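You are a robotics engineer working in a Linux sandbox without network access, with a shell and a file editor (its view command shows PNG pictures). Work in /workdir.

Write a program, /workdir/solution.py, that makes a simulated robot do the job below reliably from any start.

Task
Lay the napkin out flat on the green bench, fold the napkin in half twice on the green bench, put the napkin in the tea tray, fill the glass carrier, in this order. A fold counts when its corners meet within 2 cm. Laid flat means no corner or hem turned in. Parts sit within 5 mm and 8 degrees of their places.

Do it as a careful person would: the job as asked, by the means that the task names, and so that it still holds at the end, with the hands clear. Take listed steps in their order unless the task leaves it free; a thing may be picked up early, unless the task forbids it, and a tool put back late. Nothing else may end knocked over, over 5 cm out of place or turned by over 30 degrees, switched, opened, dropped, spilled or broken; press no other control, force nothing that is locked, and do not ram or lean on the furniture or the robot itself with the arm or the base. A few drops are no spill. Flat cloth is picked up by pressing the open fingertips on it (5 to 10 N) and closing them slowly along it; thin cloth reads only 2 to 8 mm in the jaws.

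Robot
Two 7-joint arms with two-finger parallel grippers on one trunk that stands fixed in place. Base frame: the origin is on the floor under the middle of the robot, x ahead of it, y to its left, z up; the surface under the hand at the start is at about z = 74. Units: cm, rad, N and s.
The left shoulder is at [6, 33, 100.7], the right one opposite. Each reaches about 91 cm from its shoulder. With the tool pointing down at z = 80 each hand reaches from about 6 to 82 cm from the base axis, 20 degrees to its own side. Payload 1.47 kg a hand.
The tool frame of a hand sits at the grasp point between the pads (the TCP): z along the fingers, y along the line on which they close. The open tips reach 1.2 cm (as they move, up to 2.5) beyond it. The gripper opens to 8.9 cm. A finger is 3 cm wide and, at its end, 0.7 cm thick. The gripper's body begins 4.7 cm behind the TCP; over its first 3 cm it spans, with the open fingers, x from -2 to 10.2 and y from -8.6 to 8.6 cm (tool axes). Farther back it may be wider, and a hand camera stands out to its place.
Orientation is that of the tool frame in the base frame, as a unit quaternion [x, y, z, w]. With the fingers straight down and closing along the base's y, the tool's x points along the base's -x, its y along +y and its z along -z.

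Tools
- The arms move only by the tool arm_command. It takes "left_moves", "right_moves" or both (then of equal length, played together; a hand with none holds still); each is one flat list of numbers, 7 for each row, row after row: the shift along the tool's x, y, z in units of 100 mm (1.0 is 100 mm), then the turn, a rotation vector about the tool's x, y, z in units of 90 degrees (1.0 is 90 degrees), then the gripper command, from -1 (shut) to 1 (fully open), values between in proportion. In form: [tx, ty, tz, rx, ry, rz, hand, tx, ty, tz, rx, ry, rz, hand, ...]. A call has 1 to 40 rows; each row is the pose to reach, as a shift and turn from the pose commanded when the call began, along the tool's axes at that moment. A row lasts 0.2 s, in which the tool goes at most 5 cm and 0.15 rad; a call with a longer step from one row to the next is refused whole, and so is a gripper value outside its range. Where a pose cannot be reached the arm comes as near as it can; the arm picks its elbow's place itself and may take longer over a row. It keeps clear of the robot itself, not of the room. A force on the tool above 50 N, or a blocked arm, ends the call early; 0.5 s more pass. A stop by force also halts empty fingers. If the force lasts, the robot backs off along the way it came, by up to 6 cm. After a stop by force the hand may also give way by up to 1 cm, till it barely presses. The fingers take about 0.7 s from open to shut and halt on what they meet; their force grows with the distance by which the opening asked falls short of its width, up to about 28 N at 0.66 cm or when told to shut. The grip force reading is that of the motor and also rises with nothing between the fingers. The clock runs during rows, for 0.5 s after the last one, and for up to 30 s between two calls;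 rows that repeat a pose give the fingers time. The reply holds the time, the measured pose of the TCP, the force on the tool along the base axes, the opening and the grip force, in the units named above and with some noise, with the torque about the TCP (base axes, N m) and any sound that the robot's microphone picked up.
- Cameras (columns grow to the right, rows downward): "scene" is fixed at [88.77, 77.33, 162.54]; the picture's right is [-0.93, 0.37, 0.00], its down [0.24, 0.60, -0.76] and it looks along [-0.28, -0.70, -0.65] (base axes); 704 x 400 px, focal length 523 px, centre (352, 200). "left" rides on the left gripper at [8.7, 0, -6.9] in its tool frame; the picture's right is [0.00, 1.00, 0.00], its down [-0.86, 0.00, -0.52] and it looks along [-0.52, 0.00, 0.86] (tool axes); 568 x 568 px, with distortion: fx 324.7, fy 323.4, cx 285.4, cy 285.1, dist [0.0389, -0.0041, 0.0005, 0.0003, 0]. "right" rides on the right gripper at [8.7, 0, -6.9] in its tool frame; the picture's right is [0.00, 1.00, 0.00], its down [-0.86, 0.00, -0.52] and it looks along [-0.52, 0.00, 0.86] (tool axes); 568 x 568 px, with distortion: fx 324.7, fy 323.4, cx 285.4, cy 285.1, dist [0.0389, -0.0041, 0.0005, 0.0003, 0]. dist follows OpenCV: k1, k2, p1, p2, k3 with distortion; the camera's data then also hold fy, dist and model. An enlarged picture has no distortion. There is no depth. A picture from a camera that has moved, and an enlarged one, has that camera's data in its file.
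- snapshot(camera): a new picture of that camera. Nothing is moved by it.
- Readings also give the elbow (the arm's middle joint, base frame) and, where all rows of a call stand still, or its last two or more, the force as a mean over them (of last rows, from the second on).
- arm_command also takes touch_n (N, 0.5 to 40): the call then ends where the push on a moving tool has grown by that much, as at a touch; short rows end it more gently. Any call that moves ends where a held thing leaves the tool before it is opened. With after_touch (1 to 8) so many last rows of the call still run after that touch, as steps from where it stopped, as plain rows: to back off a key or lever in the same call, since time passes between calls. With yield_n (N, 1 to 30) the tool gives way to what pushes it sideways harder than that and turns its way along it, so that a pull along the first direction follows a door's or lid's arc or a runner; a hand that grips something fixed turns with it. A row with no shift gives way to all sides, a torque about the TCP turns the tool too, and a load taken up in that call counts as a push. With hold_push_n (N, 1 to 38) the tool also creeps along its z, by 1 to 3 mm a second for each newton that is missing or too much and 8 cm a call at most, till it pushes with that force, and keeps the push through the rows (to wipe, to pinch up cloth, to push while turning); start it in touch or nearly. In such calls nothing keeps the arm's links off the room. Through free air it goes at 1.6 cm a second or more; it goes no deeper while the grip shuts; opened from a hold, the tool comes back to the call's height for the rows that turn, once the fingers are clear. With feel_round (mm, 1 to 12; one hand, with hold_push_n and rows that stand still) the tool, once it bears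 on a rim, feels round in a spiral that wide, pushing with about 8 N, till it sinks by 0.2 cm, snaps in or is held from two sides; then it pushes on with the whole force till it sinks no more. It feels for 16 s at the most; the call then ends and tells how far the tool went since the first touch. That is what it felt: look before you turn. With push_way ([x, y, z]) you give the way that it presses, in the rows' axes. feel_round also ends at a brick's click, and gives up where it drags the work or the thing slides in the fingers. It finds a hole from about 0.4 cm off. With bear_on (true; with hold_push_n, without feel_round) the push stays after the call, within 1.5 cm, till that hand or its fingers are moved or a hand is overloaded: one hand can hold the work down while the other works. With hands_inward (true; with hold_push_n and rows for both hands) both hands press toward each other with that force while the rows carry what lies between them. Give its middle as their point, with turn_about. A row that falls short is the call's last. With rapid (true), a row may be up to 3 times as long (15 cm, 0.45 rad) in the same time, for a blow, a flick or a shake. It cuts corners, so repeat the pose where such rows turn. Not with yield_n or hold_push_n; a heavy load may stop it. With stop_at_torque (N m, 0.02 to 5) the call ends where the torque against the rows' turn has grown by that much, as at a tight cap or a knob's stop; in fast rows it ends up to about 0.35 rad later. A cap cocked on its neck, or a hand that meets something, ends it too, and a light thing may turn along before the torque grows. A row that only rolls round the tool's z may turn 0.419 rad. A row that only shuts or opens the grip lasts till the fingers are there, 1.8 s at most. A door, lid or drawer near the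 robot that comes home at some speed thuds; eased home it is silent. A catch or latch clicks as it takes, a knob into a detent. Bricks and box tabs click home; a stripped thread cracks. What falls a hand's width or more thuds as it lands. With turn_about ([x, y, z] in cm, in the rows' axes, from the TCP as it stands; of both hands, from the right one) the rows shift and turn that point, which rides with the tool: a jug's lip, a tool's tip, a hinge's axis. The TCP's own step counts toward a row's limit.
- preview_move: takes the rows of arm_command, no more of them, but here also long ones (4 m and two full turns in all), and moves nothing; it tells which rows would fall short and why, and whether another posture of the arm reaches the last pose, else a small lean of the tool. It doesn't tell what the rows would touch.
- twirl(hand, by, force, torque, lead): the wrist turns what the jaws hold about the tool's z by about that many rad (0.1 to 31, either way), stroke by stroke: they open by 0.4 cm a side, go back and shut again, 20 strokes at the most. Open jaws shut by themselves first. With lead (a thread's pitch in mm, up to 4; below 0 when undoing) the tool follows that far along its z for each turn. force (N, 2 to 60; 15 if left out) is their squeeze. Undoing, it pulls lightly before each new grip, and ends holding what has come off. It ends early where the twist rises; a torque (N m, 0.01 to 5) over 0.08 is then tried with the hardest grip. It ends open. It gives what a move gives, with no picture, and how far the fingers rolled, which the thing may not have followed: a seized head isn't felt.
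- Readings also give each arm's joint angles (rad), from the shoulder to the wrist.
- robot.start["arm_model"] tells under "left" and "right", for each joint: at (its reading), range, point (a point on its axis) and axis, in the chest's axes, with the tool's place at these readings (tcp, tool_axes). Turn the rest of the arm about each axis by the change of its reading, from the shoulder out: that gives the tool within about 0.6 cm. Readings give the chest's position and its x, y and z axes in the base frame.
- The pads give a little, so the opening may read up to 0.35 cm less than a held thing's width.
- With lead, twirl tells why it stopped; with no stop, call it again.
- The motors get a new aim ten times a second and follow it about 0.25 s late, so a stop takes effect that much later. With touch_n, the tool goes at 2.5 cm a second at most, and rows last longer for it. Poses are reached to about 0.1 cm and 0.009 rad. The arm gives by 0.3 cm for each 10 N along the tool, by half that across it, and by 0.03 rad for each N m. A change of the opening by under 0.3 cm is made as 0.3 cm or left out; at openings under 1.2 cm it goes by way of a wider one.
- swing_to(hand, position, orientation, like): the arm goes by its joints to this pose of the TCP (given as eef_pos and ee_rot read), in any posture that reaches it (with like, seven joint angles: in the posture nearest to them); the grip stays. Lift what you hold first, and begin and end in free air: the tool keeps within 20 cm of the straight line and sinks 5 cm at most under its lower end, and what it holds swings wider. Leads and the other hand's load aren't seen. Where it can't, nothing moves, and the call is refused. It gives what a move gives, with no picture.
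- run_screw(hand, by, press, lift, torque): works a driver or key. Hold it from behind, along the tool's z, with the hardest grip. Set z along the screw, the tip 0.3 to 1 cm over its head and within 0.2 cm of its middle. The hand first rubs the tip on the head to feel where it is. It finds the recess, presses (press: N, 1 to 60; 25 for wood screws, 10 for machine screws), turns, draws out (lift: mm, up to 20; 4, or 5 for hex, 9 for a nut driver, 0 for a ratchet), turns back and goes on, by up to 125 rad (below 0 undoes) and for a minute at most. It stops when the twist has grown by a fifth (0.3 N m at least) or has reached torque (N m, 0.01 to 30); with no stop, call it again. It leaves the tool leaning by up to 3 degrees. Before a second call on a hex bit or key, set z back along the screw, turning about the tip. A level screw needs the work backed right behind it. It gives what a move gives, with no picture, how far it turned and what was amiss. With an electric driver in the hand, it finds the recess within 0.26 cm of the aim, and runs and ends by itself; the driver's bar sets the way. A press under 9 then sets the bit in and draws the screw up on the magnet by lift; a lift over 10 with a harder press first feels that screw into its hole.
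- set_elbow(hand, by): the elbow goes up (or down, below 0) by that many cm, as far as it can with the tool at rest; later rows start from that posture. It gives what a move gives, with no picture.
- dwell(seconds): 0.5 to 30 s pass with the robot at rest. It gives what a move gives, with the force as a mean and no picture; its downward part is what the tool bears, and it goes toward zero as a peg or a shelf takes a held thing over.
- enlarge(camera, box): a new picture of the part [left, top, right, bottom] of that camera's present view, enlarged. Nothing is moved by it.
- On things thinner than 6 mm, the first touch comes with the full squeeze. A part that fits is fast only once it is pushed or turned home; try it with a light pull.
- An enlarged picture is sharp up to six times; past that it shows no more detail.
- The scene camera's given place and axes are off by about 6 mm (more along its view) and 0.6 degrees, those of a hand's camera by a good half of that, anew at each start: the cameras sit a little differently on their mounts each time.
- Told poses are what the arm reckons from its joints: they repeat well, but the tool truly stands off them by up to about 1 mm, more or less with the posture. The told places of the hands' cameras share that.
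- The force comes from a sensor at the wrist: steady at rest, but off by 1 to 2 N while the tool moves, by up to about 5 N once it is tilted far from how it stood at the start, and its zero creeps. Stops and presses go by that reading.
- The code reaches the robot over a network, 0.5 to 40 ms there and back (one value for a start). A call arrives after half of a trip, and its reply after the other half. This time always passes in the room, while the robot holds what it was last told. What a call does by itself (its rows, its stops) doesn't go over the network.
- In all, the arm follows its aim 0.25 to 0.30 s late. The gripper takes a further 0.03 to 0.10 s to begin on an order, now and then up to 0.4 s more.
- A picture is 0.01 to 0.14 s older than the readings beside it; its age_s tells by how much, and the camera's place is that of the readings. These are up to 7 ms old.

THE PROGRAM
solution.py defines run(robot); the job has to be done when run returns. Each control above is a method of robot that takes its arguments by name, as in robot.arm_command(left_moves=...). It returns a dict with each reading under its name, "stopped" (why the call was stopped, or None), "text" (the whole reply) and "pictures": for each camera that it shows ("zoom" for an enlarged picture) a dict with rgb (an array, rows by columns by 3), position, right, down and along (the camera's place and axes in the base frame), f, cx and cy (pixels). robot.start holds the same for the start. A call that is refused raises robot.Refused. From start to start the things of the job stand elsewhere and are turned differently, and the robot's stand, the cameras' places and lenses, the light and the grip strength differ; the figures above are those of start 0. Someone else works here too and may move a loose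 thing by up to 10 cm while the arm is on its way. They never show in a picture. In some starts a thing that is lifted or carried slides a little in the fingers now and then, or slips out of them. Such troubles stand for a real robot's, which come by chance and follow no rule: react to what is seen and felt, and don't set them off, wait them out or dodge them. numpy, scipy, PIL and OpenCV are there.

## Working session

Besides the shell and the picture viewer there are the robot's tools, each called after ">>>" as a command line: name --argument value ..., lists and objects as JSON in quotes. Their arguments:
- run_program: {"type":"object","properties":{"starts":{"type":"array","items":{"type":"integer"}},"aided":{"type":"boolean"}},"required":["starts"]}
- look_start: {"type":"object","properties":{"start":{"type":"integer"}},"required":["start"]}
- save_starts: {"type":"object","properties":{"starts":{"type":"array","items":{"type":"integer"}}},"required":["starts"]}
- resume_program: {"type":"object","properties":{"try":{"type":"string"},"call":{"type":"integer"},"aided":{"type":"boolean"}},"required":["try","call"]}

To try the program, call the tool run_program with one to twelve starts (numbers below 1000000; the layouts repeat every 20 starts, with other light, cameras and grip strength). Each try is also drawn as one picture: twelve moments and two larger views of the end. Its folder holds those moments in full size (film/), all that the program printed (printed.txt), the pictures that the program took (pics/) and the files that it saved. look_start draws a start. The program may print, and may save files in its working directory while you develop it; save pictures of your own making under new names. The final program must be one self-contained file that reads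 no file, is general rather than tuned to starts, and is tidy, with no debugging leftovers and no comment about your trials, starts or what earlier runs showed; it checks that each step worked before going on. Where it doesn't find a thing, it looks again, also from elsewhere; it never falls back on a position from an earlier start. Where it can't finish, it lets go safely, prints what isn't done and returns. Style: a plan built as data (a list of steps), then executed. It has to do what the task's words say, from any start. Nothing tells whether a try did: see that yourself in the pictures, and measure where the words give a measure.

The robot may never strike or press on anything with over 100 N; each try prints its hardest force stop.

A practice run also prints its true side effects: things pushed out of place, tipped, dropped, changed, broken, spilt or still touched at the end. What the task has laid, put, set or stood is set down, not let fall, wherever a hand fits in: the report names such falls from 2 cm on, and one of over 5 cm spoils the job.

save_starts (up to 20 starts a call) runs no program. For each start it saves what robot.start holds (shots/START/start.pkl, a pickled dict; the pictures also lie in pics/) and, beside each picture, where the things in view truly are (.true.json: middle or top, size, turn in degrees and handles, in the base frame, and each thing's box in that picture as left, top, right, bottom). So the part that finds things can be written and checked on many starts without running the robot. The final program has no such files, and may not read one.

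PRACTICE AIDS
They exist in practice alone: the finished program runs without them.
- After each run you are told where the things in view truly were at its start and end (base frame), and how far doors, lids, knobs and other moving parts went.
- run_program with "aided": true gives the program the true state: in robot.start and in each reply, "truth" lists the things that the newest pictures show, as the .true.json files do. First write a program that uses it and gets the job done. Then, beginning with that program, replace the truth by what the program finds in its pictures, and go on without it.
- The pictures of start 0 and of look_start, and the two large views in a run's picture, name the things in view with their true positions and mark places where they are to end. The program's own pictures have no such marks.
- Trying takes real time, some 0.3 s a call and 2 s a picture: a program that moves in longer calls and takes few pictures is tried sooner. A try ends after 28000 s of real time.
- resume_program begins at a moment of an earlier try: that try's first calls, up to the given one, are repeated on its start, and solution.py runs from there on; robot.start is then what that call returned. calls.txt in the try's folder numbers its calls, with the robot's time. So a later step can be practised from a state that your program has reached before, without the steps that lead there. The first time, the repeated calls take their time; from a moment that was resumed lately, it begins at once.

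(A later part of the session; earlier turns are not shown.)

```bash
cd /workdir && cat parts/p6_bench.py parts/p7_pinch.py parts/p8_napkin.py
```

```text
# ---------------------------------------------------------------- what stands where
class Bench:
    """Finds the things on the bench and remembers where they were last seen."""

    def __init__(self, arms):
        self.arms = arms
        self.napkin = self.tray = self.carrier = None
        self.glasses = []
        self.front = 0.0            # x of the bench's front edge

    def posts(self, without=None):
        """Everything that a hand must keep clear of, as upright cylinders."""
        posts = [(*glass, GLASS_RADIUS, GLASS_RIM) for glass in self.glasses if glass is not without]
        posts += [(*ring, FLOOR_RADIUS, RING_HEIGHT + WIRE) for ring in ring_places(self.carrier)]
        posts.append((*self.carrier[:2], 2.2, HANDLE_TOP))
        corners = square(self.tray[:2], self.tray[2], TRAY_HALF - 0.4)
        for a, b in zip(corners, np.roll(corners, 1, 0)):
            posts += [(*point, 0.55, TRAY_RIM) for point in np.linspace(a, b, 26)[1:-1]]
        return np.array(posts)

    def park(self, hand):
        """A pose to the side, out of the other hand's way."""
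        side = 1 if hand == "left" else -1
        yaw = np.clip(self.arms.pose(hand).yaw, 60, 270)
        return Pose(38, self.napkin[1] + side * 36, CLEAR + 8, yaw, grip=self.arms.grip[hand])

    def view_pose(self, hand, centre, height, yaw):
        """The pose, if any, that has the camera this high over a place and the fingers beside it."""
        for tilt in (16, 22, 10, 4):
            pose = Pose(0, 0, 0, yaw, *(-tilt * unit(yaw)))
            eye = at_height(centre + 0.01 * height * (tilt - 16) * unit(yaw), BENCH + height)
            pose = Pose(*(eye - pose.axes @ CAMERA), yaw, *pose.lean)
            if within_reach(hand, pose):
                return pose
        return None

    def view(self, hand, centre, height, yaws):
        """Look down on a place, from the first of the yaws that the arm reaches, else from nearer."""
        other = HANDS[hand == "left"]
        for back, yaw in itertools.product(range(0, 30, 3), yaws):
            pose = self.view_pose(hand, centre - back * unit(bearing(hand, centre)), height, yaw)
            if pose is None:
                continue
            poses = {hand: pose}
            if norm(self.arms.pose(other).xy - centre) < 30 or gap_between(
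                    {hand: pose, other: self.arms.pose(other)}) < 6:
                poses[other] = self.park(other)
            if self.arms.travel(poses):
                return self.arms.look(hand)
        raise Failure("no view of the bench could be reached")

    def handy_yaws(self, hand, yaws=(90, 180, 270)):
        return sorted(yaws, key=lambda yaw: abs(yaw - self.arms.pose(hand).yaw))

    def survey(self):
        """Find everything from several sides, and from that the errors of the hands' cameras."""
        scene = View(self.arms.robot.start["pictures"]["scene"])
        middle = np.array([50.0, -15.0])
        cloth = Cloth(Map(scene, middle, 45, BENCH + 2, cell=0.25))
        self.napkin = cloth.centre if cloth.found else middle
        tray, carrier = find_tray(scene, middle, 70), find_carrier(scene, middle, 45)
        tray = self.napkin - (0, 30) if tray is None else tray[:2]
        carrier = self.napkin + (0, 30) if carrier is None else carrier[:2]
        trace("scene", self.napkin, tray, carrier)  # DBG
        beside = carrier - (9, 0)
        tour = [("left", beside, 36, 45), ("left", carrier, 24, 150), ("left", beside, 36, 260)]
        turns = self.handy_yaws("right", (70, 270))
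        tour += [("right", tray, 42, turns[0]), ("right", (tray + self.napkin) / 2, 30, 180),
                 ("right", self.napkin + (0, 6), 45, turns[1])]
        search = [("left", np.array([x, y]), 45, 180) for x, y in ((40, 10), (58, 20), (58, 0))]
        search += [("right", np.array([x, y]), 45, 180) for x, y in ((45, -55), (58, -35), (45, -15))]
        views = []
        for count, (hand, centre, height, yaw) in enumerate(tour + search, 1):
            views.append((hand, self.view(hand, centre, height, [yaw, 180])))
            if count >= len(tour) and self.take_stock(views):
                return
        raise Failure("the tray, the carrier or the glasses were not found")

    def take_stock(self, views):
        """Calibrate the cameras on these views and note what they show. True if nothing is missing."""
        self.arms.mounts = calibrate([(hand, view, landmarks(view, view.place[:2])) for hand, view in views])
        views = [View(view.picture, self.arms.mounts[hand]) for hand, view in views]
        trays, carriers = ([pose for view in views if (pose := find(view, view.place[:2], 35)) is not None]
                           for find in (find_tray, find_carrier))
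        if not trays or not carriers:
            return False
        self.tray, self.carrier = trays[0], carriers[0]
        seen = np.reshape([glass for view in views for glass in find_glasses(view, view.place[:2], 35)
                           if norm(glass - ring_places(self.carrier)).min() > 4.5], (-1, 2))
        self.glasses = []
        for glass in seen:
            same = seen[norm(seen - glass) < 1]
            if len(same) > 1 and all(norm(glass - known) > 4 for known in self.glasses):
                self.glasses.append(same.mean(0))
        for view in views:
            chart = Map(view, view.place[:2], 40, cell=0.5)
            green = ndimage.binary_opening(bare_bench(chart), iterations=2)
            if green.any():
                self.front = min(self.front or 99.0, chart.grid[largest_patch(green, green)][:, 0].min())
        trace("stock", self.arms.mounts, "rms %.3f" % calibrate.rms, self.tray, self.carrier, self.glasses, self.front)  # DBG
        return len(self.glasses) >= 4

    def see_napkin(self, height=45.0, yaws=(90, 180, 270), z=BENCH + 0.2):
        """The napkin as seen whole from above."""
        for attempt, shift in enumerate([(0, 0), (0, 0), (0, 0), (8, 0), (-8, 0), (0, -20), (0, 20)]):
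            order = np.roll(self.handy_yaws("right", yaws), -attempt)
            view = self.view("right", self.napkin + shift, height + 3 * min(attempt, 2), order)
            cloth = Cloth(Map(view, view.place[:2], 40, z, cell=0.2))
            if cloth.found:
                self.napkin = (cloth.outline.min(0) + cloth.outline.max(0)) / 2
                cloth = Cloth(Map(view, self.napkin, 28, z))
                trace_cloth(cloth)  # DBG
                if cloth.found and cloth.whole:
                    return cloth
        raise Failure("the napkin was not found")


# ---------------------------------------------------------------- pinching cloth


@dataclass
class Hold:
    """How a hand takes a tip of the napkin."""
    tip: Tip
    pose: Pose
    side: int       # the outer finger lies at the heading yaw + 90 * side
    cost: float

    @property
    def way(self):
        return self.pose.yaw + 90 * self.side


class Fingers:
    """Pinches a pleat at the napkin's edge, and lets it go again."""

    def __init__(self, arms, bench):
        self.arms, self.bench = arms, bench

    def options(self, hand, tip, outward, leeway):
        """The best ways for a hand to pinch a tip, with the jaws closing about along outward."""
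        posts, rough = self.bench.posts(), []
        for turn, side, lean in itertools.product(range(-leeway, leeway + 1, 15), (1, -1),
                                                  (0, 10, -10, 20, -20, 30, -30, 40, -40)):
            way = outward + turn
            yaw = bearing(hand, tip.xy) + (way - 90 * side - bearing(hand, tip.xy)) % 360
            aside = -1.8 * (unit(tip.outward) @ unit(yaw)) * unit(yaw)
            pose = Pose(0, 0, 0, yaw, *(lean * unit(yaw)), EXP["pinch"]).over(0)
            pose = pose.tip_at(tip.xy + aside - (EXP["inner"] - EXP["pinch"] / 2) * unit(way))
            if within_reach(hand, pose) and within_reach(hand, pose.but(z=pose.z + 6)):
                cost = abs(turn) / 30 + abs(lean) / 25 + abs(yaw - self.arms.pose(hand).yaw) / 300
                rough.append(Hold(tip, pose, side, cost))
        holds = []
        for hold in sorted(rough, key=lambda hold: hold.cost)[:40]:
            room = clearance(hold.pose, posts)
            if room > 0.3:
                holds.append(replace(hold, cost=hold.cost + 2 * max(0.0, 1.2 - room)))
            if len(holds) == 8:
                break
        return holds

    def choose(self, options):
        """The best holds, one from each hand's options, that keep the arms apart; or None."""
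        for holds in sorted(itertools.product(*options.values()), key=lambda c: sum(h.cost for h in c)):
            holds = dict(zip(options, holds))
            if len(holds) == 1 or gap_between({hand: hold.pose for hand, hold in holds.items()}) > 2.5:
                return holds
        return None

    def aim(self, hand, hold):
        """The hold corrected by a close look, or None if the cloth is no longer there."""
        cloth = Cloth(Map(self.arms.look(hand), hold.tip.xy, 12, BENCH + 0.2, cell=0.06))
        trace_cloth(cloth, "aim", [hold.tip.xy])  # DBG
        if not cloth.found:
            return None
        tips = [tip for tip in cloth.tips() if norm(tip.xy - hold.tip.xy) < (2.5 if tip.match > 0.9 else 1.0)]
        places = np.array([tip.xy for tip in tips]) if tips else cloth.outline
        shift = places[norm(places - hold.tip.xy).argmin()] - hold.tip.xy
        trace("   aim", hand, shift, [round(t.match, 2) for t in tips])  # DBG
        if norm(shift) > 2.5:
            return None
        if not tips:        # an edge that stands off the bench shows aside
            shift = shift / 2
        return replace(hold, tip=replace(hold.tip, xy=hold.tip.xy + shift),
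                       pose=hold.pose.but(xy=hold.pose.xy + shift))

    def take(self, holds):
        """Pinch the cloth and lift it a little. Returns whether every hand holds it."""
        arms = self.arms
        above = {hand: hold.pose.over(5.5) for hand, hold in holds.items()}
        for hand in HANDS:
            if hand not in holds and gap_between({**above, hand: arms.pose(hand)}) < 12:
                above[hand] = self.bench.park(hand)
        if not arms.travel(above):
            return False
        for hand in holds:
            holds[hand] = self.aim(hand, holds[hand])
        if None in holds.values():
            return False
        poses = {hand: hold.pose for hand, hold in holds.items()}
        if arms.move({hand: pose.over(1.2) for hand, pose in poses.items()},
                     {**{hand: pose.over(0) for hand, pose in poses.items()}, "step": 0.5}):
            return False
        down = {hand: arms.pose(hand) for hand in holds}
        shut = {hand: pose.but(xy=pose.xy - pose.grip / 2 * unit(holds[hand].way), grip=0.0)
                for hand, pose in down.items()}
        arms.move({**down, "rows": 3}, {**shut, "rows": EXP["rows"]}, hold_push_n=EXP["push"])
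        trace("   shut", [(arms.width(h), arms.force(h), arms.pose(h).z) for h in holds])  # DBG
        stopped = arms.move({hand: pose.over(0.3) for hand, pose in shut.items()},
                            {hand: pose.over(2.5) for hand, pose in shut.items()}, step=1.5)
        trace("   lifted", [arms.width(h) for h in holds])  # DBG
        return not stopped and self.holding(holds)

    def holding(self, holds):
        return all(self.arms.width(hand) > 0.07 for hand in holds)

    def let_go(self, hands, way, height=0.35):
        """Open, and sweep the pleats flat toward a heading with the rear fingers."""
        now = {hand: self.arms.pose(hand) for hand in hands}
        now = {hand: tips_pose(hand, pose.tip[:2], height, pose.yaw, EXP["open"], 10 * unit(way))
               for hand, pose in now.items()}
        away = {hand: pose.but(xy=pose.xy + EXP["sweep"] * unit(way)) for hand, pose in now.items()}
        self.arms.move({**now, "rows": 3}, {**away, "step": 1.0},
                       {hand: pose.but(z=pose.z + 5) for hand, pose in away.items()})

    def give_up(self, holds):
        """Lower whatever is still held to the bench and let it go."""
        held = [hand for hand in holds if self.arms.grip[hand] == 0 and self.arms.width(hand) > 0.07]
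        if held:
            posts, low = self.bench.posts(), {}
            for hand in held:
                pose = self.arms.pose(hand)
                low[hand] = next((pose.over(height) for height in (1, 3, 6, 10, 15)
                                  if clearance(pose.over(height).but(grip=3), posts) > 1), pose)
            self.arms.move(low, step=3.0)
        self.arms.move({**{hand: self.arms.pose(hand).but(grip=3.0) for hand in holds}, "rows": 2})


# ---------------------------------------------------------------- laying the napkin out
class Napkin:
    """The steps that are done to the napkin."""

    def __init__(self, arms, bench):
        self.arms, self.bench, self.fingers = arms, bench, Fingers(arms, bench)
        self.let_go_at = []         # corners where the hands last left them
        self.missed = []            # where a pinch came up empty
        self.spot = None
        self.corners = None         # near left, near right, far right, far left

    def free_spot(self):
        """The centre and turn at which the flat napkin has most room and is well in reach."""
        posts = self.bench.posts()
        nearest = max(33.0, self.bench.front + 3.0) + NAPKIN / 2

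        def merit(spot):
            room = (square_distance(posts[:, :2], spot[:2], spot[2], NAPKIN / 2) - posts[:, 2]).min()
            return min(room, 2 + 0.2 * (room - 2)) - 0.1 * (spot[0] - nearest) - 0.04 * abs(spot[2])

        spots = itertools.product(nearest + np.arange(0, 4, 1.5),
                                  np.arange(self.bench.tray[1] + 24, self.bench.tray[1] + 48, 0.25),
                                  range(-10, 11, 2))
        spot = max(map(np.array, spots), key=merit)
        return spot[:2], spot[2]

    def flat_corners(self, cloth):
        """The napkin's corners if it lies flat, with no corner or hem turned in; else None."""
        if cloth.area < 0.85 * NAPKIN ** 2:
            return None
        tips = cloth.corners()
        corners = np.array([tip.xy for tip in tips])
        sides = norm(corners - np.roll(corners, 1, 0))
        skew = abs(norm(corners[0] - corners[2]) - norm(corners[1] - corners[3]))
        trace("   four corners", sides, "skew", skew, "area", cloth.area / NAPKIN ** 2, [(t.match, t.missing) for t in tips])  # DBG
        flat = (sides.min() > NAPKIN - 1.5 and skew < 3.5 and cloth.area > 0.96 * NAPKIN ** 2
                and all(tip.missing < 1.0 for tip in tips))
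        return tips if flat else None

    def pairs(self, cloth):
        """Pairs of tips to lift the napkin by, each with a price; a tip and None for one hand."""
        tips = cloth.tips()
        if cloth.area > 0.72 * NAPKIN ** 2:
            corners = cloth.corners()
            for a, b in zip(corners, np.roll(corners, 1)):
                yield 4 * (2 - a.match - b.match) + 1.5 * max(0.0, 32.5 - norm(a.xy - b.xy)), a, b
        for left in self.let_go_at:
            tip = min(tips, key=lambda tip: norm(tip.xy - left.xy) - 2 * tip.is_corner)
            if norm(tip.xy - left.xy) < 3.5 and not tip.is_corner and left.is_corner:
                tip.match, tip.striped = 0.79, left.striped
        corners = [tip for tip in tips if tip.is_corner]
        for a, b in itertools.combinations(corners, 2):
            if (a.striped + b.striped) % 2 == 1 and 23 < norm(a.xy - b.xy) < NAPKIN + 2.5:
                yield 3 + 12 * (2 - a.match - b.match) + max(0.0, 32 - norm(a.xy - b.xy)) / 2, a, b
        line = cloth.outline
        edges = [Tip(line[k], heading(line[(k + 15) % len(line)] - line[k - 15]) - 90)
                 for k in range(0, len(line), 30)]
        for a, b in itertools.product(corners, tips + edges):
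            if 24 < norm(a.xy - b.xy) < 38 and not b.is_corner:
                yield 20 + abs(norm(a.xy - b.xy) - 32) / 2 - 3 * b.match, a, b
        for tip in tips:
            yield (40 - tip.match if tip.is_corner else 60 - norm(tip.xy - cloth.centre) / 3), tip, None

    def hanging_yaw(self, hold, across):
        """The yaw at which a hand's jaws close along the drag once the napkin is turned to face it."""
        turn = self.spot[1]
        if across is None:
            return turn + 180 + 90 * hold.side
        return turn + 90 + 180 * round((hold.pose.yaw - across) / 180)

    def best_holds(self, cloth):
        """The cheapest way to lift the napkin that the arms can reach."""
        best, least = None, np.inf
        for price, a, b in sorted(self.pairs(cloth), key=lambda pair: pair[0]):
            for left, right in ((a, b), (b, a)):
                tips = {hand: tip for hand, tip in zip(HANDS, (left, right)) if tip is not None}
                across, cost = None, price + (right is None)
                if len(tips) == 2:
                    across = 90 + wrap(heading(left.xy - right.xy) - 90)
                    turned_over = (cloth.centre - left.xy) @ unit(across - 90) < 0
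                    cost += abs(across - 90) / 60 + (0 if turned_over else 3)
                cost += sum(3 for tip in tips.values() for missed in self.missed if norm(tip.xy - missed) < 3)
                if cost >= least or (across is not None and abs(across - 90) > 125):
                    continue
                options = {}
                for hand, tip in tips.items():
                    outward, leeway = tip.outward, 30
                    if tip.hems and 65 < (tip.hems[1] - tip.hems[0]) % 360 < 125:   # close along a hem
                        hem = min(tip.hems, key=lambda hem: abs(wrap(hem - (across or 90) - 90, 180)))
                        outward, leeway = hem + 180, 15
                    options[hand] = [hold for hold in self.fingers.options(hand, tip, outward, leeway)
                                     if 45 < self.hanging_yaw(hold, across) < 315]
                holds = self.fingers.choose(options)
                if holds and cost + sum(hold.cost for hold in holds.values()) < least:
                    best, least = (holds, across), cost + sum(hold.cost for hold in holds.values())
        if best is None:
            raise Failure("no part of the napkin is in reach")
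        trace("holds", least, best[1], {h: (k.tip.xy, round(k.tip.match, 2), k.tip.striped, k.pose.numbers[3:6].round(), k.side) for h, k in best[0].items()})  # DBG
        return best

    def lay_flat(self):
        """Lift the napkin by the best corners in sight and drag it down onto the bench, till it is flat."""
        self.spot = self.free_spot()
        for _ in range(EXP["tries"]):
            cloth = self.bench.see_napkin()
            self.corners = self.flat_corners(cloth)
            if self.corners is not None:
                trace("FLAT")  # DBG
                if EXP["stop"]:  # DBG
                    return
            if DBG["t"] > EXP["until"]: break  # DBG
            holds, across = self.best_holds(cloth)
            if not self.fingers.take(holds):
                self.missed += [hold.tip.xy for hand, hold in holds.items() if not self.fingers.holding([hand])]
                self.fingers.give_up(holds)
            elif not self.lay(holds, across):
                self.fingers.give_up(holds)
        raise Failure("the napkin did not come to lie flat")

    def lay(self, holds, across):
        """Let the held napkin hang, draw it taut, and drag it down toward the robot."""
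        arms, two = self.arms, len(holds) == 2
        centre, turn = self.spot
        tips = np.array([arms.pose(hand).tip[:2] for hand in holds])
        by_hem = two and all(hold.tip.is_corner or hold.tip.missing for hold in holds.values())
        end = centre - (NAPKIN / 2 - 3.4) * unit(turn)
        drop = 34.0 if by_hem else 39.0 if two else 48.0
        span = min(norm(tips[0] - tips[-1]) - 1.0, 27.0) if two else 0.0
        yaws = {hand: self.hanging_yaw(hold, across) for hand, hold in holds.items()}

        def poses(middle, height, line=turn + 90, yaws=yaws):
            return {hand: tips_pose(hand, middle + (span if hand == "left" else -span) / 2 * unit(line),
                                    height, yaws[hand]) for hand in holds}

        run = next((run for run in range(int(drop) + 11, 30, -1) if all(
            within_reach(*entry) for entry in poses(end + run * unit(turn), drop).items())), 30)
        top = end + run * unit(turn)
        rise = [{hand: leant_to_reach(hand, arms.pose(hand).over(12)) for hand in holds}]
        for share in (0.33, 0.66, 1):
            def part(start, goal):
                return start + share * (goal - start)
            rise.append(poses(part(tips.mean(0), top), min(drop, part(18, 1.4 * drop)),
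                              part(across or 90, turn + 90),
                              {hand: part(holds[hand].pose.yaw, yaws[hand]) for hand in holds}))
        if arms.move(*rise) or not self.fingers.holding(holds):
            return False
        if two:
            span = 40.0
            arms.move({hand: arms.pose(hand).but(xy=arms.pose(hand).xy + 8 * side * unit(turn + 90))
                       for hand, side in zip(HANDS, (1, -1))}, step=1.0, touch_n=2.5)
            taut = norm(arms.pose("left").tip - arms.pose("right").tip)
            span = min(taut - EXP["slack"], 31.5)
            trace("   taut", taut, run, [arms.force(h) for h in HANDS], [arms.width(h) for h in HANDS])  # DBG
            if not self.fingers.holding(holds):
                return False
        trace_truth("   hung")  # DBG
        slope = [{**poses(top - share * (run - 1.5) * unit(turn), 1 + (drop - 1) * (1 - share ** EXP["bow"])),
                  "step": EXP["speed"]} for share in np.linspace(0, 1, 9)]
        stopped = arms.move(*slope, {**poses(end, 0.4), "step": 1.0})
        trace_truth("   laid %s" % [arms.pose(h).tip[:2].round(1) for h in holds])  # DBG
        if stopped or not self.fingers.holding(holds):
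            return False
        self.let_go_at = [replace(hold.tip, xy=arms.pose(hand).xy - 2 * unit(turn))
                          for hand, hold in holds.items()]
        self.missed = []
        self.fingers.let_go(holds, turn + 180, EXP["height"])
        self.bench.napkin = centre
        return True
```

```bash
cd /workdir && cat dev/build.py dev/dbg.py dev/draw.py dev/x1.py dev/xl.py dev/sheet.py dev/mont.py dev/load.py
```

```text
import sys,glob,re
# build.py final | build.py dev [extra.py]
src=''.join(open(f).read() for f in sorted(glob.glob('/workdir/parts/p*.py')))
if sys.argv[1]=='final':
    src='\n'.join(l for l in src.split('\n') if not l.endswith('# DBG')).rstrip()+'\n'
else:
    src+=open('/workdir/dev/draw.py').read()+open('/workdir/dev/dbg.py').read()+''.join(open(f).read() for f in sys.argv[2:])
compile(src,'s','exec'); open('/workdir/solution.py','w').write(src); print(len(src.split('\n')),'lines')
import time as _time, pickle as _pickle
np.set_printoptions(precision=2,suppress=True,linewidth=220)
_T0=_time.time(); DBG={'n':0,'robot':None,'truth':None,'t':0,'call':0}
def trace(*a):
    import re
    line=' '.join(['%.0f'%DBG['t']]+[str(v) for v in a])
    line=re.sub(r'np.float\d+\(([^)]*)\)',r'\1',line).replace('array(','').replace('])',']').replace("'",'')
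    line=re.sub(r'(\d\.\d\d)\d+',r'\1',re.sub(r' +',' ',line)).replace('[ ','[').replace(' ,',',').replace(' ]',']')
    with open('log.txt','a') as f: print(line,file=f)
def truth(name='napkin'):
    return [t for t in DBG['truth'] or [] if t['name']==name]
def own():
    t=truth(); return np.array(t[0]['own_corners']) if t else None
def trace_move(arms,goal):
    r=arms.reading; DBG['t']=r['time_s']
    odd=[l[:200] for l in r['text'].split('\n') if 'short' in l or 'sound' in l]
    with open('moves.txt','a') as f:
        print(DBG['call'],'%.1f'%r['time_s'],'real %.0f'%(_time.time()-_T0),*[f"{h[0]} {arms.pose(h).numbers[:6].round(1)} w{arms.width(h)} F{r[h+'_wrist_force']} J{np.degrees(r[h+'_joint angles']).round().astype(int)}" for h in goal],r['stopped'] or '',*odd,file=f)
    if odd or r['stopped']: trace('   !!',(r['stopped'] or '')[:90],*odd,*[g.numbers for g in goal.values()])
def trace_truth(tag):
    t=truth()
    if t: trace(tag,'call',DBG['call'],'truth',t[0]['own_corners'],t[0]['lies_open'],t[0]['top_z'])
def save(im,tag):
    DBG['n']+=1; cv2.putText(im,'%d %s t%.0f c%d'%(DBG['n'],tag,DBG['t'],DBG['call']),(4,im.shape[0]-6),0,0.5,(255,255,255),1,cv2.LINE_AA); cv2.imwrite('d%02d_%s.jpg'%(DBG['n'],tag),im)
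def trace_cloth(c,tag='top',extra=()):
    save(draw_cloth(c,truth=own(),extra=extra),tag)
    if tag=='top': trace_truth('   seen area %.0f whole %s'%(c.area,c.found and c.whole))
class Spy:
    def __init__(s,robot): s._r=robot; s.Refused=robot.Refused; s.start=robot.start; DBG['truth']=robot.start.get('truth'); DBG['t']=robot.start.get('time_s',0)
    def __getattr__(s,k):
        def call(**kw):
            DBG['call']+=1
            o=getattr(s._r,k)(**kw)
            if o.get('truth'):
                names={t['name'] for t in o['truth']}
                DBG['truth']=o['truth']+[t for t in DBG['truth'] or [] if t['name'] not in names]
            return o
        return call
def draw_cloth(c,tips=None,truth=None,extra=(),scale=1.0):
    m=c.chart; im=np.ascontiguousarray(m.rgb[:,:,::-1].clip(0,255).astype(np.uint8))
    px=lambda p:tuple(int(round(v)) for v in (np.asarray(p)[:2]-m.origin)/m.cell)
    if c.found:
        for p in c.outline[::8]: cv2.circle(im,px(p),1,(255,255,0),-1)
        for t in (c.tips() if tips is None else tips):
            col=(0,255,0) if t.is_corner else (0,0,255)
            cv2.circle(im,px(t.xy),4,col,1)
            if t.match>0: cv2.putText(im,'%.2f/%d'%(t.match,t.striped),px(t.xy+2.2*unit(t.outward)-[2,0]),0,0.45,col,1,cv2.LINE_AA)
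    for p in (truth if truth is not None else []): cv2.drawMarker(im,px(p),(255,0,255),cv2.MARKER_TILTED_CROSS,9,2)
    for p in extra: cv2.drawMarker(im,px(p),(0,255,255),cv2.MARKER_CROSS,11,1)
    return im
import os
EXP=dict(pinch=3.6,inner=3.6,rows=6,push=7,open=3.0,sweep=5.5,height=0.35,slack=0.6,bow=1.4,speed=3.0,tries=8,stop=False,until=150)
def run(robot):
    v=int(os.getcwd().split('start')[-1]); robot=Spy(robot)
    EXP.update([dict(),dict(pinch=3.4,inner=3.9),dict(pinch=4.4,inner=3.7),dict(pinch=3.4,inner=5.1,sweep=7)][v%4])
    trace(EXP)
    arms=Arms(robot); bench=Bench(arms); nap=Napkin(arms,bench)
    try:
        bench.survey()
        nap.lay_flat(); trace('FLAT')
    except Failure as e: trace('FAIL',e)
import os
EXP=dict(follow=0.0,rows=1,open=2.5,away=1.5,rise=1.5,lean=20,height=0.4,slack=0.6,least=24,tries=6,push=0,first=-0.2)
def PRESS(push): return float(np.clip((push-7)*0.045,-0.25,0.4))
SC=dict(position=[88.77,77.33,162.54],right=[-0.93,0.37,0],down=[0.24,0.60,-0.76],along=[-0.28,-0.70,-0.65],f=523,cx=352,cy=200)
ZOOMS=[]
def zoom(robot,p,tag='',w=26):
    if 'scene' not in DBG: DBG['scene']=View(robot.snapshot(camera='scene')['pictures']['scene'])
    u,v=DBG['scene'].pixels(np.array(p,float))
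    im=robot.enlarge(camera='scene',box=[int(u-w),int(v-w*.8),int(u+w),int(v+w*.8)])['pictures']['zoom']['rgb'][:,:,::-1]
    im=cv2.resize(im,(300,240),interpolation=cv2.INTER_AREA); cv2.putText(im,tag,(3,14),0,0.45,(0,255,255),1,cv2.LINE_AA); ZOOMS.append(im)
def sheet(cols=6):
    ims=ZOOMS+[np.zeros_like(ZOOMS[0])]*(-len(ZOOMS)%cols)
    cv2.imwrite('zooms.jpg',np.vstack([np.hstack(ims[i:i+cols]) for i in range(0,len(ims),cols)]))
def pic(arms,h,xy,tag,half=9):
    c=Cloth(Map(arms.look(h),np.array(xy[:2]),half,BENCH+0.2,cell=0.06)); im=draw_cloth(c,truth=own())
    cv2.putText(im,tag,(3,14),0,0.5,(0,255,255),1,cv2.LINE_AA); ZOOMS.append(im)
def reach(h,pose): return leant_to_reach(h,pose)
def at(h,xy,height,yaw,grip=0.0,lean=None):
    p=Pose(*xy,BENCH+height+2.5,yaw,grip=grip); p=p.but(lean=lean) if lean is not None else leant_to_reach(h,p)
    return p.over(height).tip_at(np.array(xy))
import glob,sys,cv2,numpy as np
# sheet.py run starts(comma) n scale [tag] [first]
run,starts,n,sc=sys.argv[1],sys.argv[2].split(','),int(sys.argv[3]),float(sys.argv[4]); tag=sys.argv[5] if len(sys.argv)>5 else 'top'; first=int(sys.argv[6]) if len(sys.argv)>6 else 1
rows=[]; W=int(560*sc)
for s in starts:
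    fs=sorted(glob.glob(f'/workdir/runs/{run}_start{s}/d*_{tag}*.jpg'))[first:][:n]
    ims=[cv2.resize(cv2.imread(f),(W,W),interpolation=cv2.INTER_AREA) for f in fs]
    ims+=[np.zeros((W,W,3),np.uint8)]*(n-len(ims)); r=np.hstack(ims); cv2.putText(r,str(s),(3,16),0,0.6,(0,255,255),2); rows.append(r)
cv2.imwrite('/workdir/viz/a.jpg',np.vstack(rows))
import sys, cv2, numpy as np
def mont(ims, cols, out, scale=1.0, labels=None):
    ims=[cv2.imread(i) if isinstance(i,str) else i for i in ims]
    ims=[cv2.resize(i,None,fx=scale,fy=scale,interpolation=cv2.INTER_AREA if scale<1 else cv2.INTER_CUBIC) if scale!=1 else i.copy() for i in ims]
    h=max(i.shape[0] for i in ims); w=max(i.shape[1] for i in ims)
    rows=(len(ims)+cols-1)//cols
    M=np.zeros((rows*h,cols*w,3),np.uint8)
    for k,i in enumerate(ims):
        if i.ndim==2: i=cv2.cvtColor(i,cv2.COLOR_GRAY2BGR)
        if labels: cv2.putText(i,str(labels[k]),(4,16),0,0.5,(0,255,255),1,cv2.LINE_AA)
        M[k//cols*h:k//cols*h+i.shape[0],k%cols*w:k%cols*w+i.shape[1]]=i
    cv2.imwrite(out,M)
if __name__=='__main__':
    out,cols,scale=sys.argv[1],int(sys.argv[2]),float(sys.argv[3])
    mont(sys.argv[4:],cols,out,scale,[s.split('/')[-1][:-4] for s in sys.argv[4:]])
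import sys,glob,time; sys.path.insert(0,'/workdir/dev')
from vx import *
for f in sorted(glob.glob('/workdir/parts/p[1-4]*.py'))+['/workdir/dev/draw.py']: exec(compile(open(f).read(),f,'exec'))
np.set_printoptions(precision=2,suppress=True,linewidth=200)
```

```bash
cd /workdir && python3 dev/sheet.py 013 0,1,2,3,4,5,7,8,9,10,11 7 0.36 top 0 && cp viz/a.jpg viz/b.jpg && ls runs/013_start4 runs/013_start4/film && cat runs/013_start4/log.txt | cut -c1-260
```

```text
runs/013_start4:
calls.txt
d01_top.jpg
d02_aim.jpg
d03_top.jpg
d04_aim.jpg
d05_aim.jpg
d06_top.jpg
d07_aim.jpg
d08_aim.jpg
d09_top.jpg
d10_aim.jpg
d11_aim.jpg
d12_top.jpg
d13_aim.jpg
d14_aim.jpg
d15_top.jpg
d16_aim.jpg
d17_aim.jpg
film
film.png
log.txt
moves.txt
pics
printed.txt
solution.py

runs/013_start4/film:
00_0s.png
01_13s.png
02_27s.png
03_48s.png
04_61s.png
05_73s.png
06_89s.png
07_107s.png
08_122s.png
09_146s.png
10_163s.png
11_176s.png
0 {follow: 0.0, rows: 1, open: 2.0, away: 1.5, rise: 1.5, lean: 20, height: 2.0, slack: 0.6, least: 24, tries: 6, push: 0, first: -0.2}
0 scene [47.18 -24.73] [47.18 -54.73] [47.18 5.27]
14 stock {left: [0.1, 0.19, -0.1, -0.05, -0.02, -0.1], right: [0.14, 0.01, -0.01, -0., -0.07, 0.02]} rms 0.01 [48.63 -57.82 -6.44] [56.35 4.55 -33.92] [[30.44, -2.59], [40.11, 0.42], [42.26, 9.82], [33.43, 9.25]] 24.18
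17 seen area 200 whole True call 17 truth [[48.4, -23.6, 74.1], [37.5, -30.2, 74.6], [41.4, -22.6, 75.2], [48.2, -27.6, 78.9]] 0.17 81.2
17 holds 39.12 {right: ([37.42, -30.57], 0.94, 1, [288.15, 0., -0.], -1)}
20 aim right [0.17 -0.06] [0.95]
21 down [(5.4, 76.52)]
22 shut [(0.16, [1.1, 0.3, 5.6], 76.55)]
23 lifted [0.16]
34 laid call 24 truth [[63.5, -24.7, 74.1], [35.3, -19.7, 76.9], [61.3, -27.3, 74.1], [75.4, -27.8, 74.1]] 0.48 77.9
39 seen area 545 whole True call 28 truth [[63.5, -24.7, 74.1], [33.0, -19.1, 74.3], [61.3, -27.3, 74.1], [75.4, -27.8, 74.1]] 0.48 77.5
39 holds 21.71 {left: ([32.51, -19.13], 0.91, 1, [261.34, -1.51, -9.89], -1), right: ([66.96, -15.81], 0.58, 1, [315.28, 0., -0.], 1)}
45 aim left [0.05 -0.26] [0.85]
45 aim right [-0.04 -0.84] []
46 down [(4.2, 76.77), (5.7, 76.7)]
47 press [(5.4, 76.75), (5.7, 76.7)]
48 shut [(0.16, [1.7, -1.3, 4.7], 76.77), (0.23, [-1.6, -0.6, 6.9], 76.75)]
49 lifted [0.16, 0.23]
61 !! stopped in row 6 (right hand): the force on the tool changed by as much as was asked; the [74.81 0.34 114.36 90. 41.73 -10.19 0.] [75.23 -47.98 114.49 270. 29.78 -2.09 0.]
61 taut 33.17 [[-0.5, -3., -0.4], [-0.2, 1.7, 0.2]] [0.16, 0.21]
61 hung call 39 truth [[74.3, -39.4, 107.1], [76.5, -7.8, 112.7], [75.5, -16.4, 84.4], [84.5, -41.1, 92.8]] 0.13 113.5
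68 laid call 40 truth [[40.0, -39.7, 74.1], [35.9, -8.7, 76.0], [63.8, -15.5, 74.1], [55.7, -45.6, 77.0]] 0.77 77.5
74 seen area 950 whole True call 44 truth [[40.0, -39.2, 74.1], [33.0, -8.2, 75.0], [64.0, -15.3, 74.1], [55.4, -45.5, 77.0]] 0.83 77.0
74 holds 4.85 {left: ([33.09, -6.99], 0.79, 1, [143.96, -0., 0.], -1), right: ([64.15, -15.21], 0.97, 0, [347.83, 0., -0.], 1)}
79 aim left [-0.08 -0.21] [0.67]
79 aim right [-0.09 -0.12] [0.97]
81 down [(3.1, 76.56), (5.0, 76.58)]
82 press [(6.8, 76.55), (5.8, 76.58)]
83 shut [(0.21, [1.1, -1.4, 6.], 76.56), (0.21, [-0.3, -0.7, 5.6], 76.57)]
84 lifted [0.21, 0.21]
92 !! stopped in row 5 (left hand): the force on the tool changed by as much as was asked; the c [71.2 0.15 110.53 90. 30.74 -5.34 0.] [71.63 -48.07 110.57 270. 20. 0. 0.]
92 taut 30.43 [[-0.2, -1.3, -0.6], [0.2, 0.7, 0.3]] [0.21, 0.21]
92 hung call 54 truth [[76.4, -10.0, 78.6], [72.3, -8.3, 108.7], [72.6, -40.6, 108.2], [72.0, -38.8, 77.0]] 0.08 109.7
98 laid call 55 truth [[63.2, -4.9, 74.1], [35.3, -8.5, 76.7], [35.6, -40.4, 76.3], [66.3, -37.7, 74.1]] 0.88 77.5
104 seen area 1098 whole True call 59 truth [[63.2, -4.9, 74.1], [31.8, -7.6, 75.9], [34.0, -40.2, 75.5], [66.3, -37.7, 74.1]] 0.96 76.1
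104 holds 1.53 {left: ([63.51, -4.86], 0.95, 2, [101.18, -0., 0.], -1), right: ([66.39, -37.89], 0.93, 1, [271.83, 0., -0.], 1)}
107 aim left [-0.4 -0.2] [0.97]
107 aim right [-0.12 0.15] [0.95]
108 down [(3.1, 76.57), (3.8, 76.57)]
109 press [(4.7, 76.56), (6.2, 76.56)]
110 shut [(0.0, [-0.1, -0.5, 3.8], 76.54), (0.21, [0.5, 0.4, 5.5], 76.57)]
112 lifted [0.0, 0.21]
118 seen area 1093 whole True call 71 truth [[64.0, -4.9, 74.1], [32.8, -8.4, 75.7], [35.8, -40.8, 75.5], [66.9, -38.0, 74.1]] 0.95 76.1
118 holds 6.01 {left: ([32.24, -7.07], 0.79, 1, [90.58, -0.1, 10.], 1), right: ([35.19, -40.95], 0.79, 0, [271.75, 0., -0.], -1)}
120 aim left [0.76 0.05] [0.0]
120 aim right [0.27 -0.07] [0.62]
122 down [(6.4, 76.71), (7.4, 76.46)]
123 shut [(0.16, [0.8, 0.2, 6.9], 76.76), (0.21, [0.8, -0.3, 9.3], 76.56)]
124 lifted [0.16, 0.21]
132 !! stopped in row 6 (right hand): the force on the tool changed by as much as was asked; the [71.2 0.15 110.53 90. 30.74 -5.34 0.] [71.63 -48.07 110.57 270. 20. 0. 0.]
132 taut 32.68 [[0.2, -2.1, 0.], [-0.2, 1.4, 0.6]] [0.16, 0.21]
132 hung call 79 truth [[73.5, -9.1, 78.0], [70.8, -7.9, 110.7], [71.9, -41.0, 110.1], [73.2, -41.7, 79.6]] 0.09 110.7
138 laid call 80 truth [[66.6, -9.5, 74.1], [35.1, -9.0, 78.4], [34.8, -40.4, 78.2], [64.5, -42.9, 74.1]] 0.94 78.4
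148 seen area 1103 whole True call 84 truth [[66.6, -9.5, 74.1], [33.2, -8.3, 74.1], [32.8, -40.1, 76.1], [64.5, -42.9, 74.1]] 0.97 76.1
148 holds 3.52 {left: ([33.27, -7.84], 0.92, 1, [96.23, -0., 0.], 1), right: ([32.19, -41.], 0.79, 0, [270.63, 0., -0.], -1)}
151 aim left [-0.2 -0.29] [0.94]
151 aim right [0.64 -0.53] [0.7]
152 down [(5.2, 76.58), (6.4, 76.53)]
153 shut [(0.16, [0.5, 0.3, 5.1], 76.58), (0.21, [1.4, -0.2, 8.], 76.56)]
155 lifted [0.16, 0.21]
162 !! stopped in row 6 (left hand): the force on the tool changed by as much as was asked; the c [71.2 0.15 110.53 90. 30.74 -5.34 0.] [71.63 -48.07 110.57 270. 20. 0. 0.]
162 taut 32.51 [[-0.8, -1.8, -0.2], [-0.1, 1.1, 0.]] [0.16, 0.21]
162 hung call 92 truth [[74.0, -9.7, 76.5], [72.6, -7.7, 108.3], [71.9, -40.2, 109.7], [72.6, -41.9, 79.4]] 0.09 109.7
169 laid call 93 truth [[67.5, -9.0, 74.1], [35.5, -8.2, 76.1], [35.2, -39.4, 77.5], [64.5, -42.3, 74.1]] 0.95 77.5
176 FAIL the napkin did not come to lie flat
```

View /workdir/viz/b.jpg

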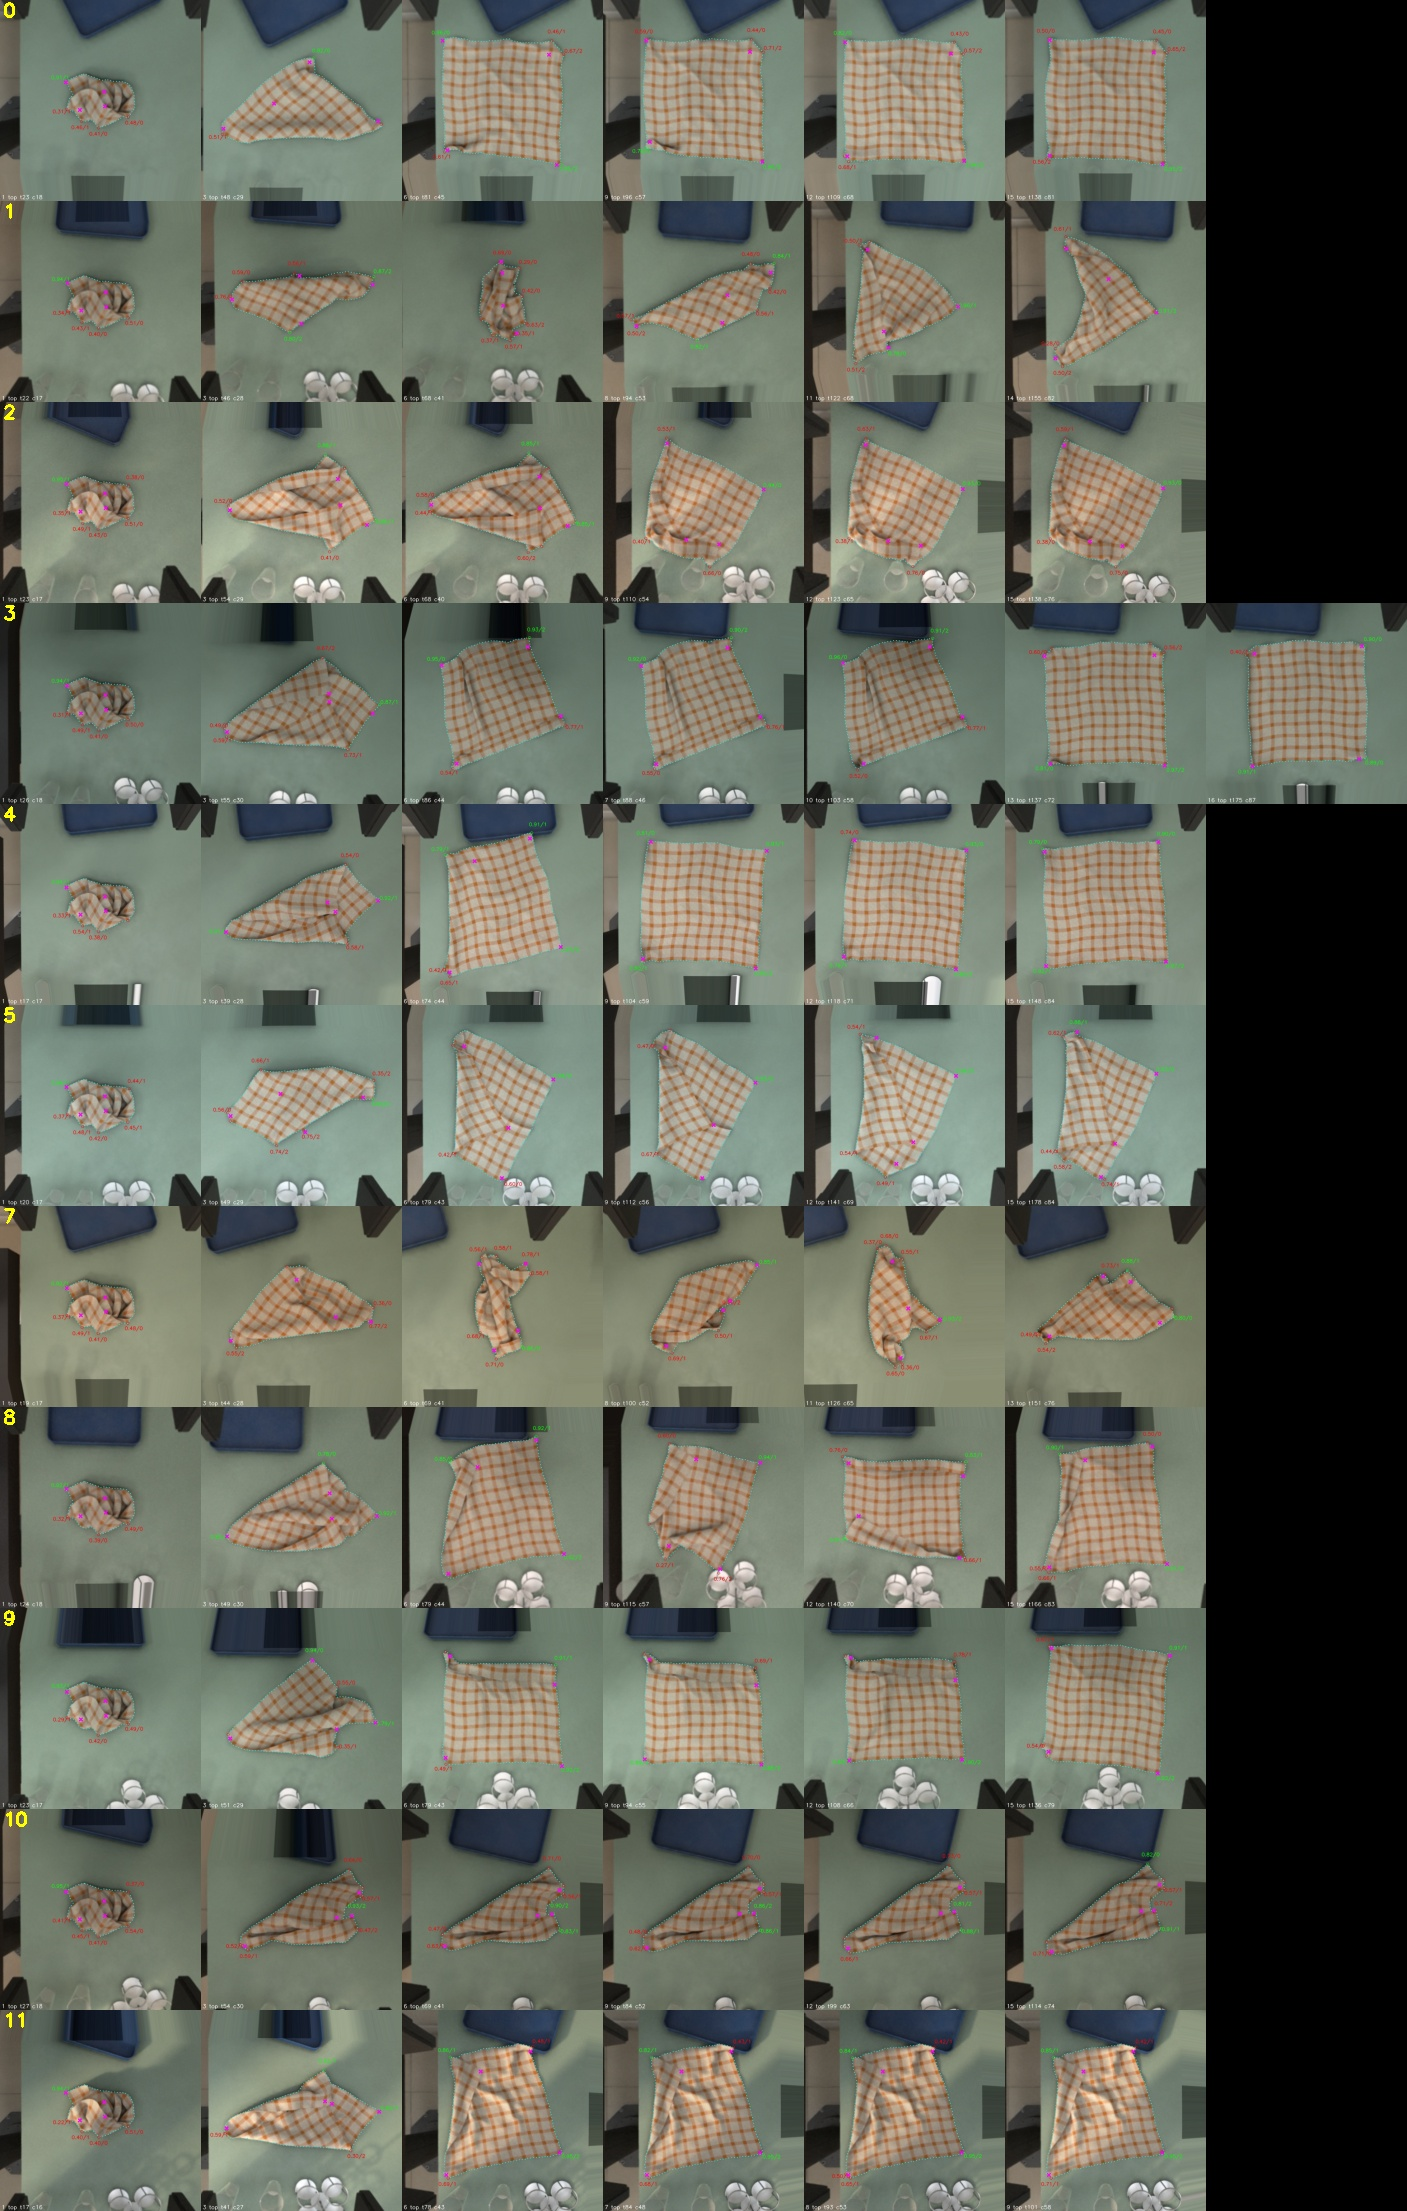

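```bash
cd /workdir && cat dev/x3.py; nproc; which gcc cc g++ clang; free -g | head -2; sed -n 78,90p runs/013_start4/calls.txt | cut -c1-200; python3 - <<'E'
import json,glob
f=sorted(glob.glob('/workdir/shots/4/pics/*scene*.true.json')+glob.glob('/workdir/shots/4/*scene*.true.json'))
print(f); print(open(f[0]).read()[:2500])
E
```

```text
def flap(robot,arms):
    h='right'; C=own(); c=C[3][:2]; out=-45.; u=unit(out); fold=c+2.3*u; yaw=225.
    def show(tag,xy):
        arms.move({h:at(h,xy,7,yaw,5)}); pic(arms,h,xy,tag); trace(tag,own()[3],own()[2],own()[0])
    arms.travel({h:at(h,fold,7,yaw,5)}); show('start',fold)
    # press and drag inward
    p=fold-1.0*u
    arms.move({h:at(h,p,1.2,yaw)},{h:at(h,p,0.1,yaw),'step':.5})
    d=arms.pose(h); arms.move({h:d,'rows':3},{h:d.but(xy=d.xy-3*u),'step':.5},hold_push_n=4); trace('dragged',own()[3],arms.force(h))
    arms.move({h:arms.pose(h).over(2)}); show('drag in',fold-2*u)
    # lift by the cloth further in
    c=own()[3][:2]; p=c-4.5*u
    arms.move({h:at(h,p,1.2,yaw,4.5)},{h:at(h,p,0.0,yaw,4.5),'step':.5})
    d=arms.pose(h); arms.move({h:d,'rows':3},{h:d.but(grip=0),'rows':6},hold_push_n=7); trace('w',arms.width(h))
    arms.move({h:at(h,p+3*u,5,yaw)},step=1.5); trace('lifted',own()[3],arms.pose(h).place); pic(arms,h,p+4*u,'lifted')
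    robot.dwell(seconds=4); trace('4s',own()[3])
    arms.move({h:at(h,p+7*u,3,yaw)},{h:at(h,p+3*u,0.3,yaw)},step=1.0); trace('down',own()[3])
    arms.move({h:at(h,p+3*u,0.3,yaw,3.0),'rows':3}); show('relaid',p+8*u)
def wipe(robot,arms):
    C=own(); mid=C.mean(0)[:2]
    for k,h,height,push in ((3,'right',0.3,0),(2,'right',0.1,2),(0,'left',0.2,0),(1,'left',0.1,2)):
        c=own()[k][:2]; out=heading(c-mid); u=unit(out); b=bearing(h,c); yaw=b+(out+90-b-50)%180+50
        other=HANDS[h=='left']
        arms.travel({h:at(h,c,7,yaw,5),other:Pose(38,20 if other=='left' else -55,102,90)}); pic(arms,h,c,'before %d'%k); trace('before',k,own()[k])
        arms.move({h:at(h,c-3.5*u,2.5,yaw)},{h:at(h,c-3.5*u,height,yaw),'step':.8})
        d=arms.pose(h)
        if push: arms.move({h:d,'rows':2},{h:d.but(xy=d.xy+5*u),'step':.8},hold_push_n=push)
        else: arms.move({h:d.but(xy=d.xy+5.5*u),'step':.8})
        trace('wiped',own()[k],arms.force(h),arms.pose(h).z)
        arms.move({h:arms.pose(h).over(3)},{h:at(h,c,7,yaw,5)}); pic(arms,h,c,'after %d'%k); trace('after',k,own()[k])
    trace_truth('end')
def run(robot):
    v=int(os.getcwd().split('start')[-1]); robot=Spy(robot); arms=Arms(robot)
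    robot.snapshot(camera='right'); trace_truth('start')
    (flap if v==0 else wipe)(robot,arms)
    sheet(4)
2
               total        used        free      shared  buff/cache   available
Mem:               3           0           3           0           0           3
78 128.9 s arm_command
79 131.7 s arm_command
80 138.3 s arm_command
81 145.6 s arm_command
82 146.5 s arm_command
83 147.7 s arm_command
84 147.7 s snapshot
85 150.6 s arm_command
86 150.6 s snapshot
87 150.7 s snapshot
88 152.1 s arm_command
89 153.4 s arm_command
90 155.3 s arm_command
['/workdir/shots/4/pics/000_scene.true.json']
{"time_s": 0.0, "things": [{"name": "napkin", "centre": [47.0, -25.0, 76.1], "corners": [[37.8, -22.8, 75.0], [37.5, -30.2, 74.6], [55.3, -28.8, 74.8], [53.6, -21.0, 78.0]], "top_z": 81.2, "own_corners": [[48.4, -23.6, 74.1], [37.5, -30.2, 74.6], [41.4, -22.6, 75.2], [48.2, -27.6, 78.9]], "lies_open": 0.17, "box": [324, 166, 383, 203]}, {"name": "green bench", "top": [64.8, -24.8, 74.0], "size": [119.0, 79.0], "yaw": -90.0}, {"name": "tea tray", "top": [48.7, -57.6, 74.4], "size": [24.4, 24.4], "yaw": -96.0}, {"name": "glass carrier", "centre": [56.2, 4.8, 80.7], "size": [13.3, 13.3, 13.3], "yaw": -124.0, "tilt": 0, "foot_top_z": [74.0, 87.3], "box": [319, 247, 375, 304]}, {"name": "chai glass", "centre": [30.8, -2.6, 78.0], "size": [5.5, 5.4, 8.0], "yaw": -102.0, "tilt": 0, "foot_top_z": [74.0, 82.0], "box": [418, 215, 438, 243]}, {"name": "chai glass", "centre": [33.7, 9.2, 78.0], "size": [5.5, 5.4, 8.0], "yaw": -56.0, "tilt": 0, "foot_top_z": [74.0, 82.0], "box": [422, 252, 442, 281]}, {"name": "chai glass", "centre": [40.4, 0.6, 78.0], "size": [5.5, 5.4, 8.0], "yaw": -94.0, "tilt": 0, "foot_top_z": [74.0, 82.0], "box": [389, 231, 409, 260]}, {"name": "chai glass", "centre":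 [42.4, 9.8, 78.0], "size": [5.5, 5.4, 8.0], "yaw": -95.0, "tilt": 0, "foot_top_z": [74.0, 82.0], "box": [392, 261, 412, 290]}, {"name": "tea tray", "centre": [48.7, -57.6, 75.1], "size": [25.0, 25.0, 2.2], "yaw": -96.0, "tilt": 0, "foot_top_z": [74.0, 76.2], "box": [286, 85, 365, 146]}]}which: no gcc in (/usr/local/sbin:/usr/local/bin:/usr/sbin:/usr/bin:/sbin:/bin)
which: no cc in (/usr/local/sbin:/usr/local/bin:/usr/sbin:/usr/bin:/sbin:/bin)
which: no g++ in (/usr/local/sbin:/usr/local/bin:/usr/sbin:/usr/bin:/sbin:/bin)
which: no clang in (/usr/local/sbin:/usr/local/bin:/usr/sbin:/usr/bin:/sbin:/bin)
```

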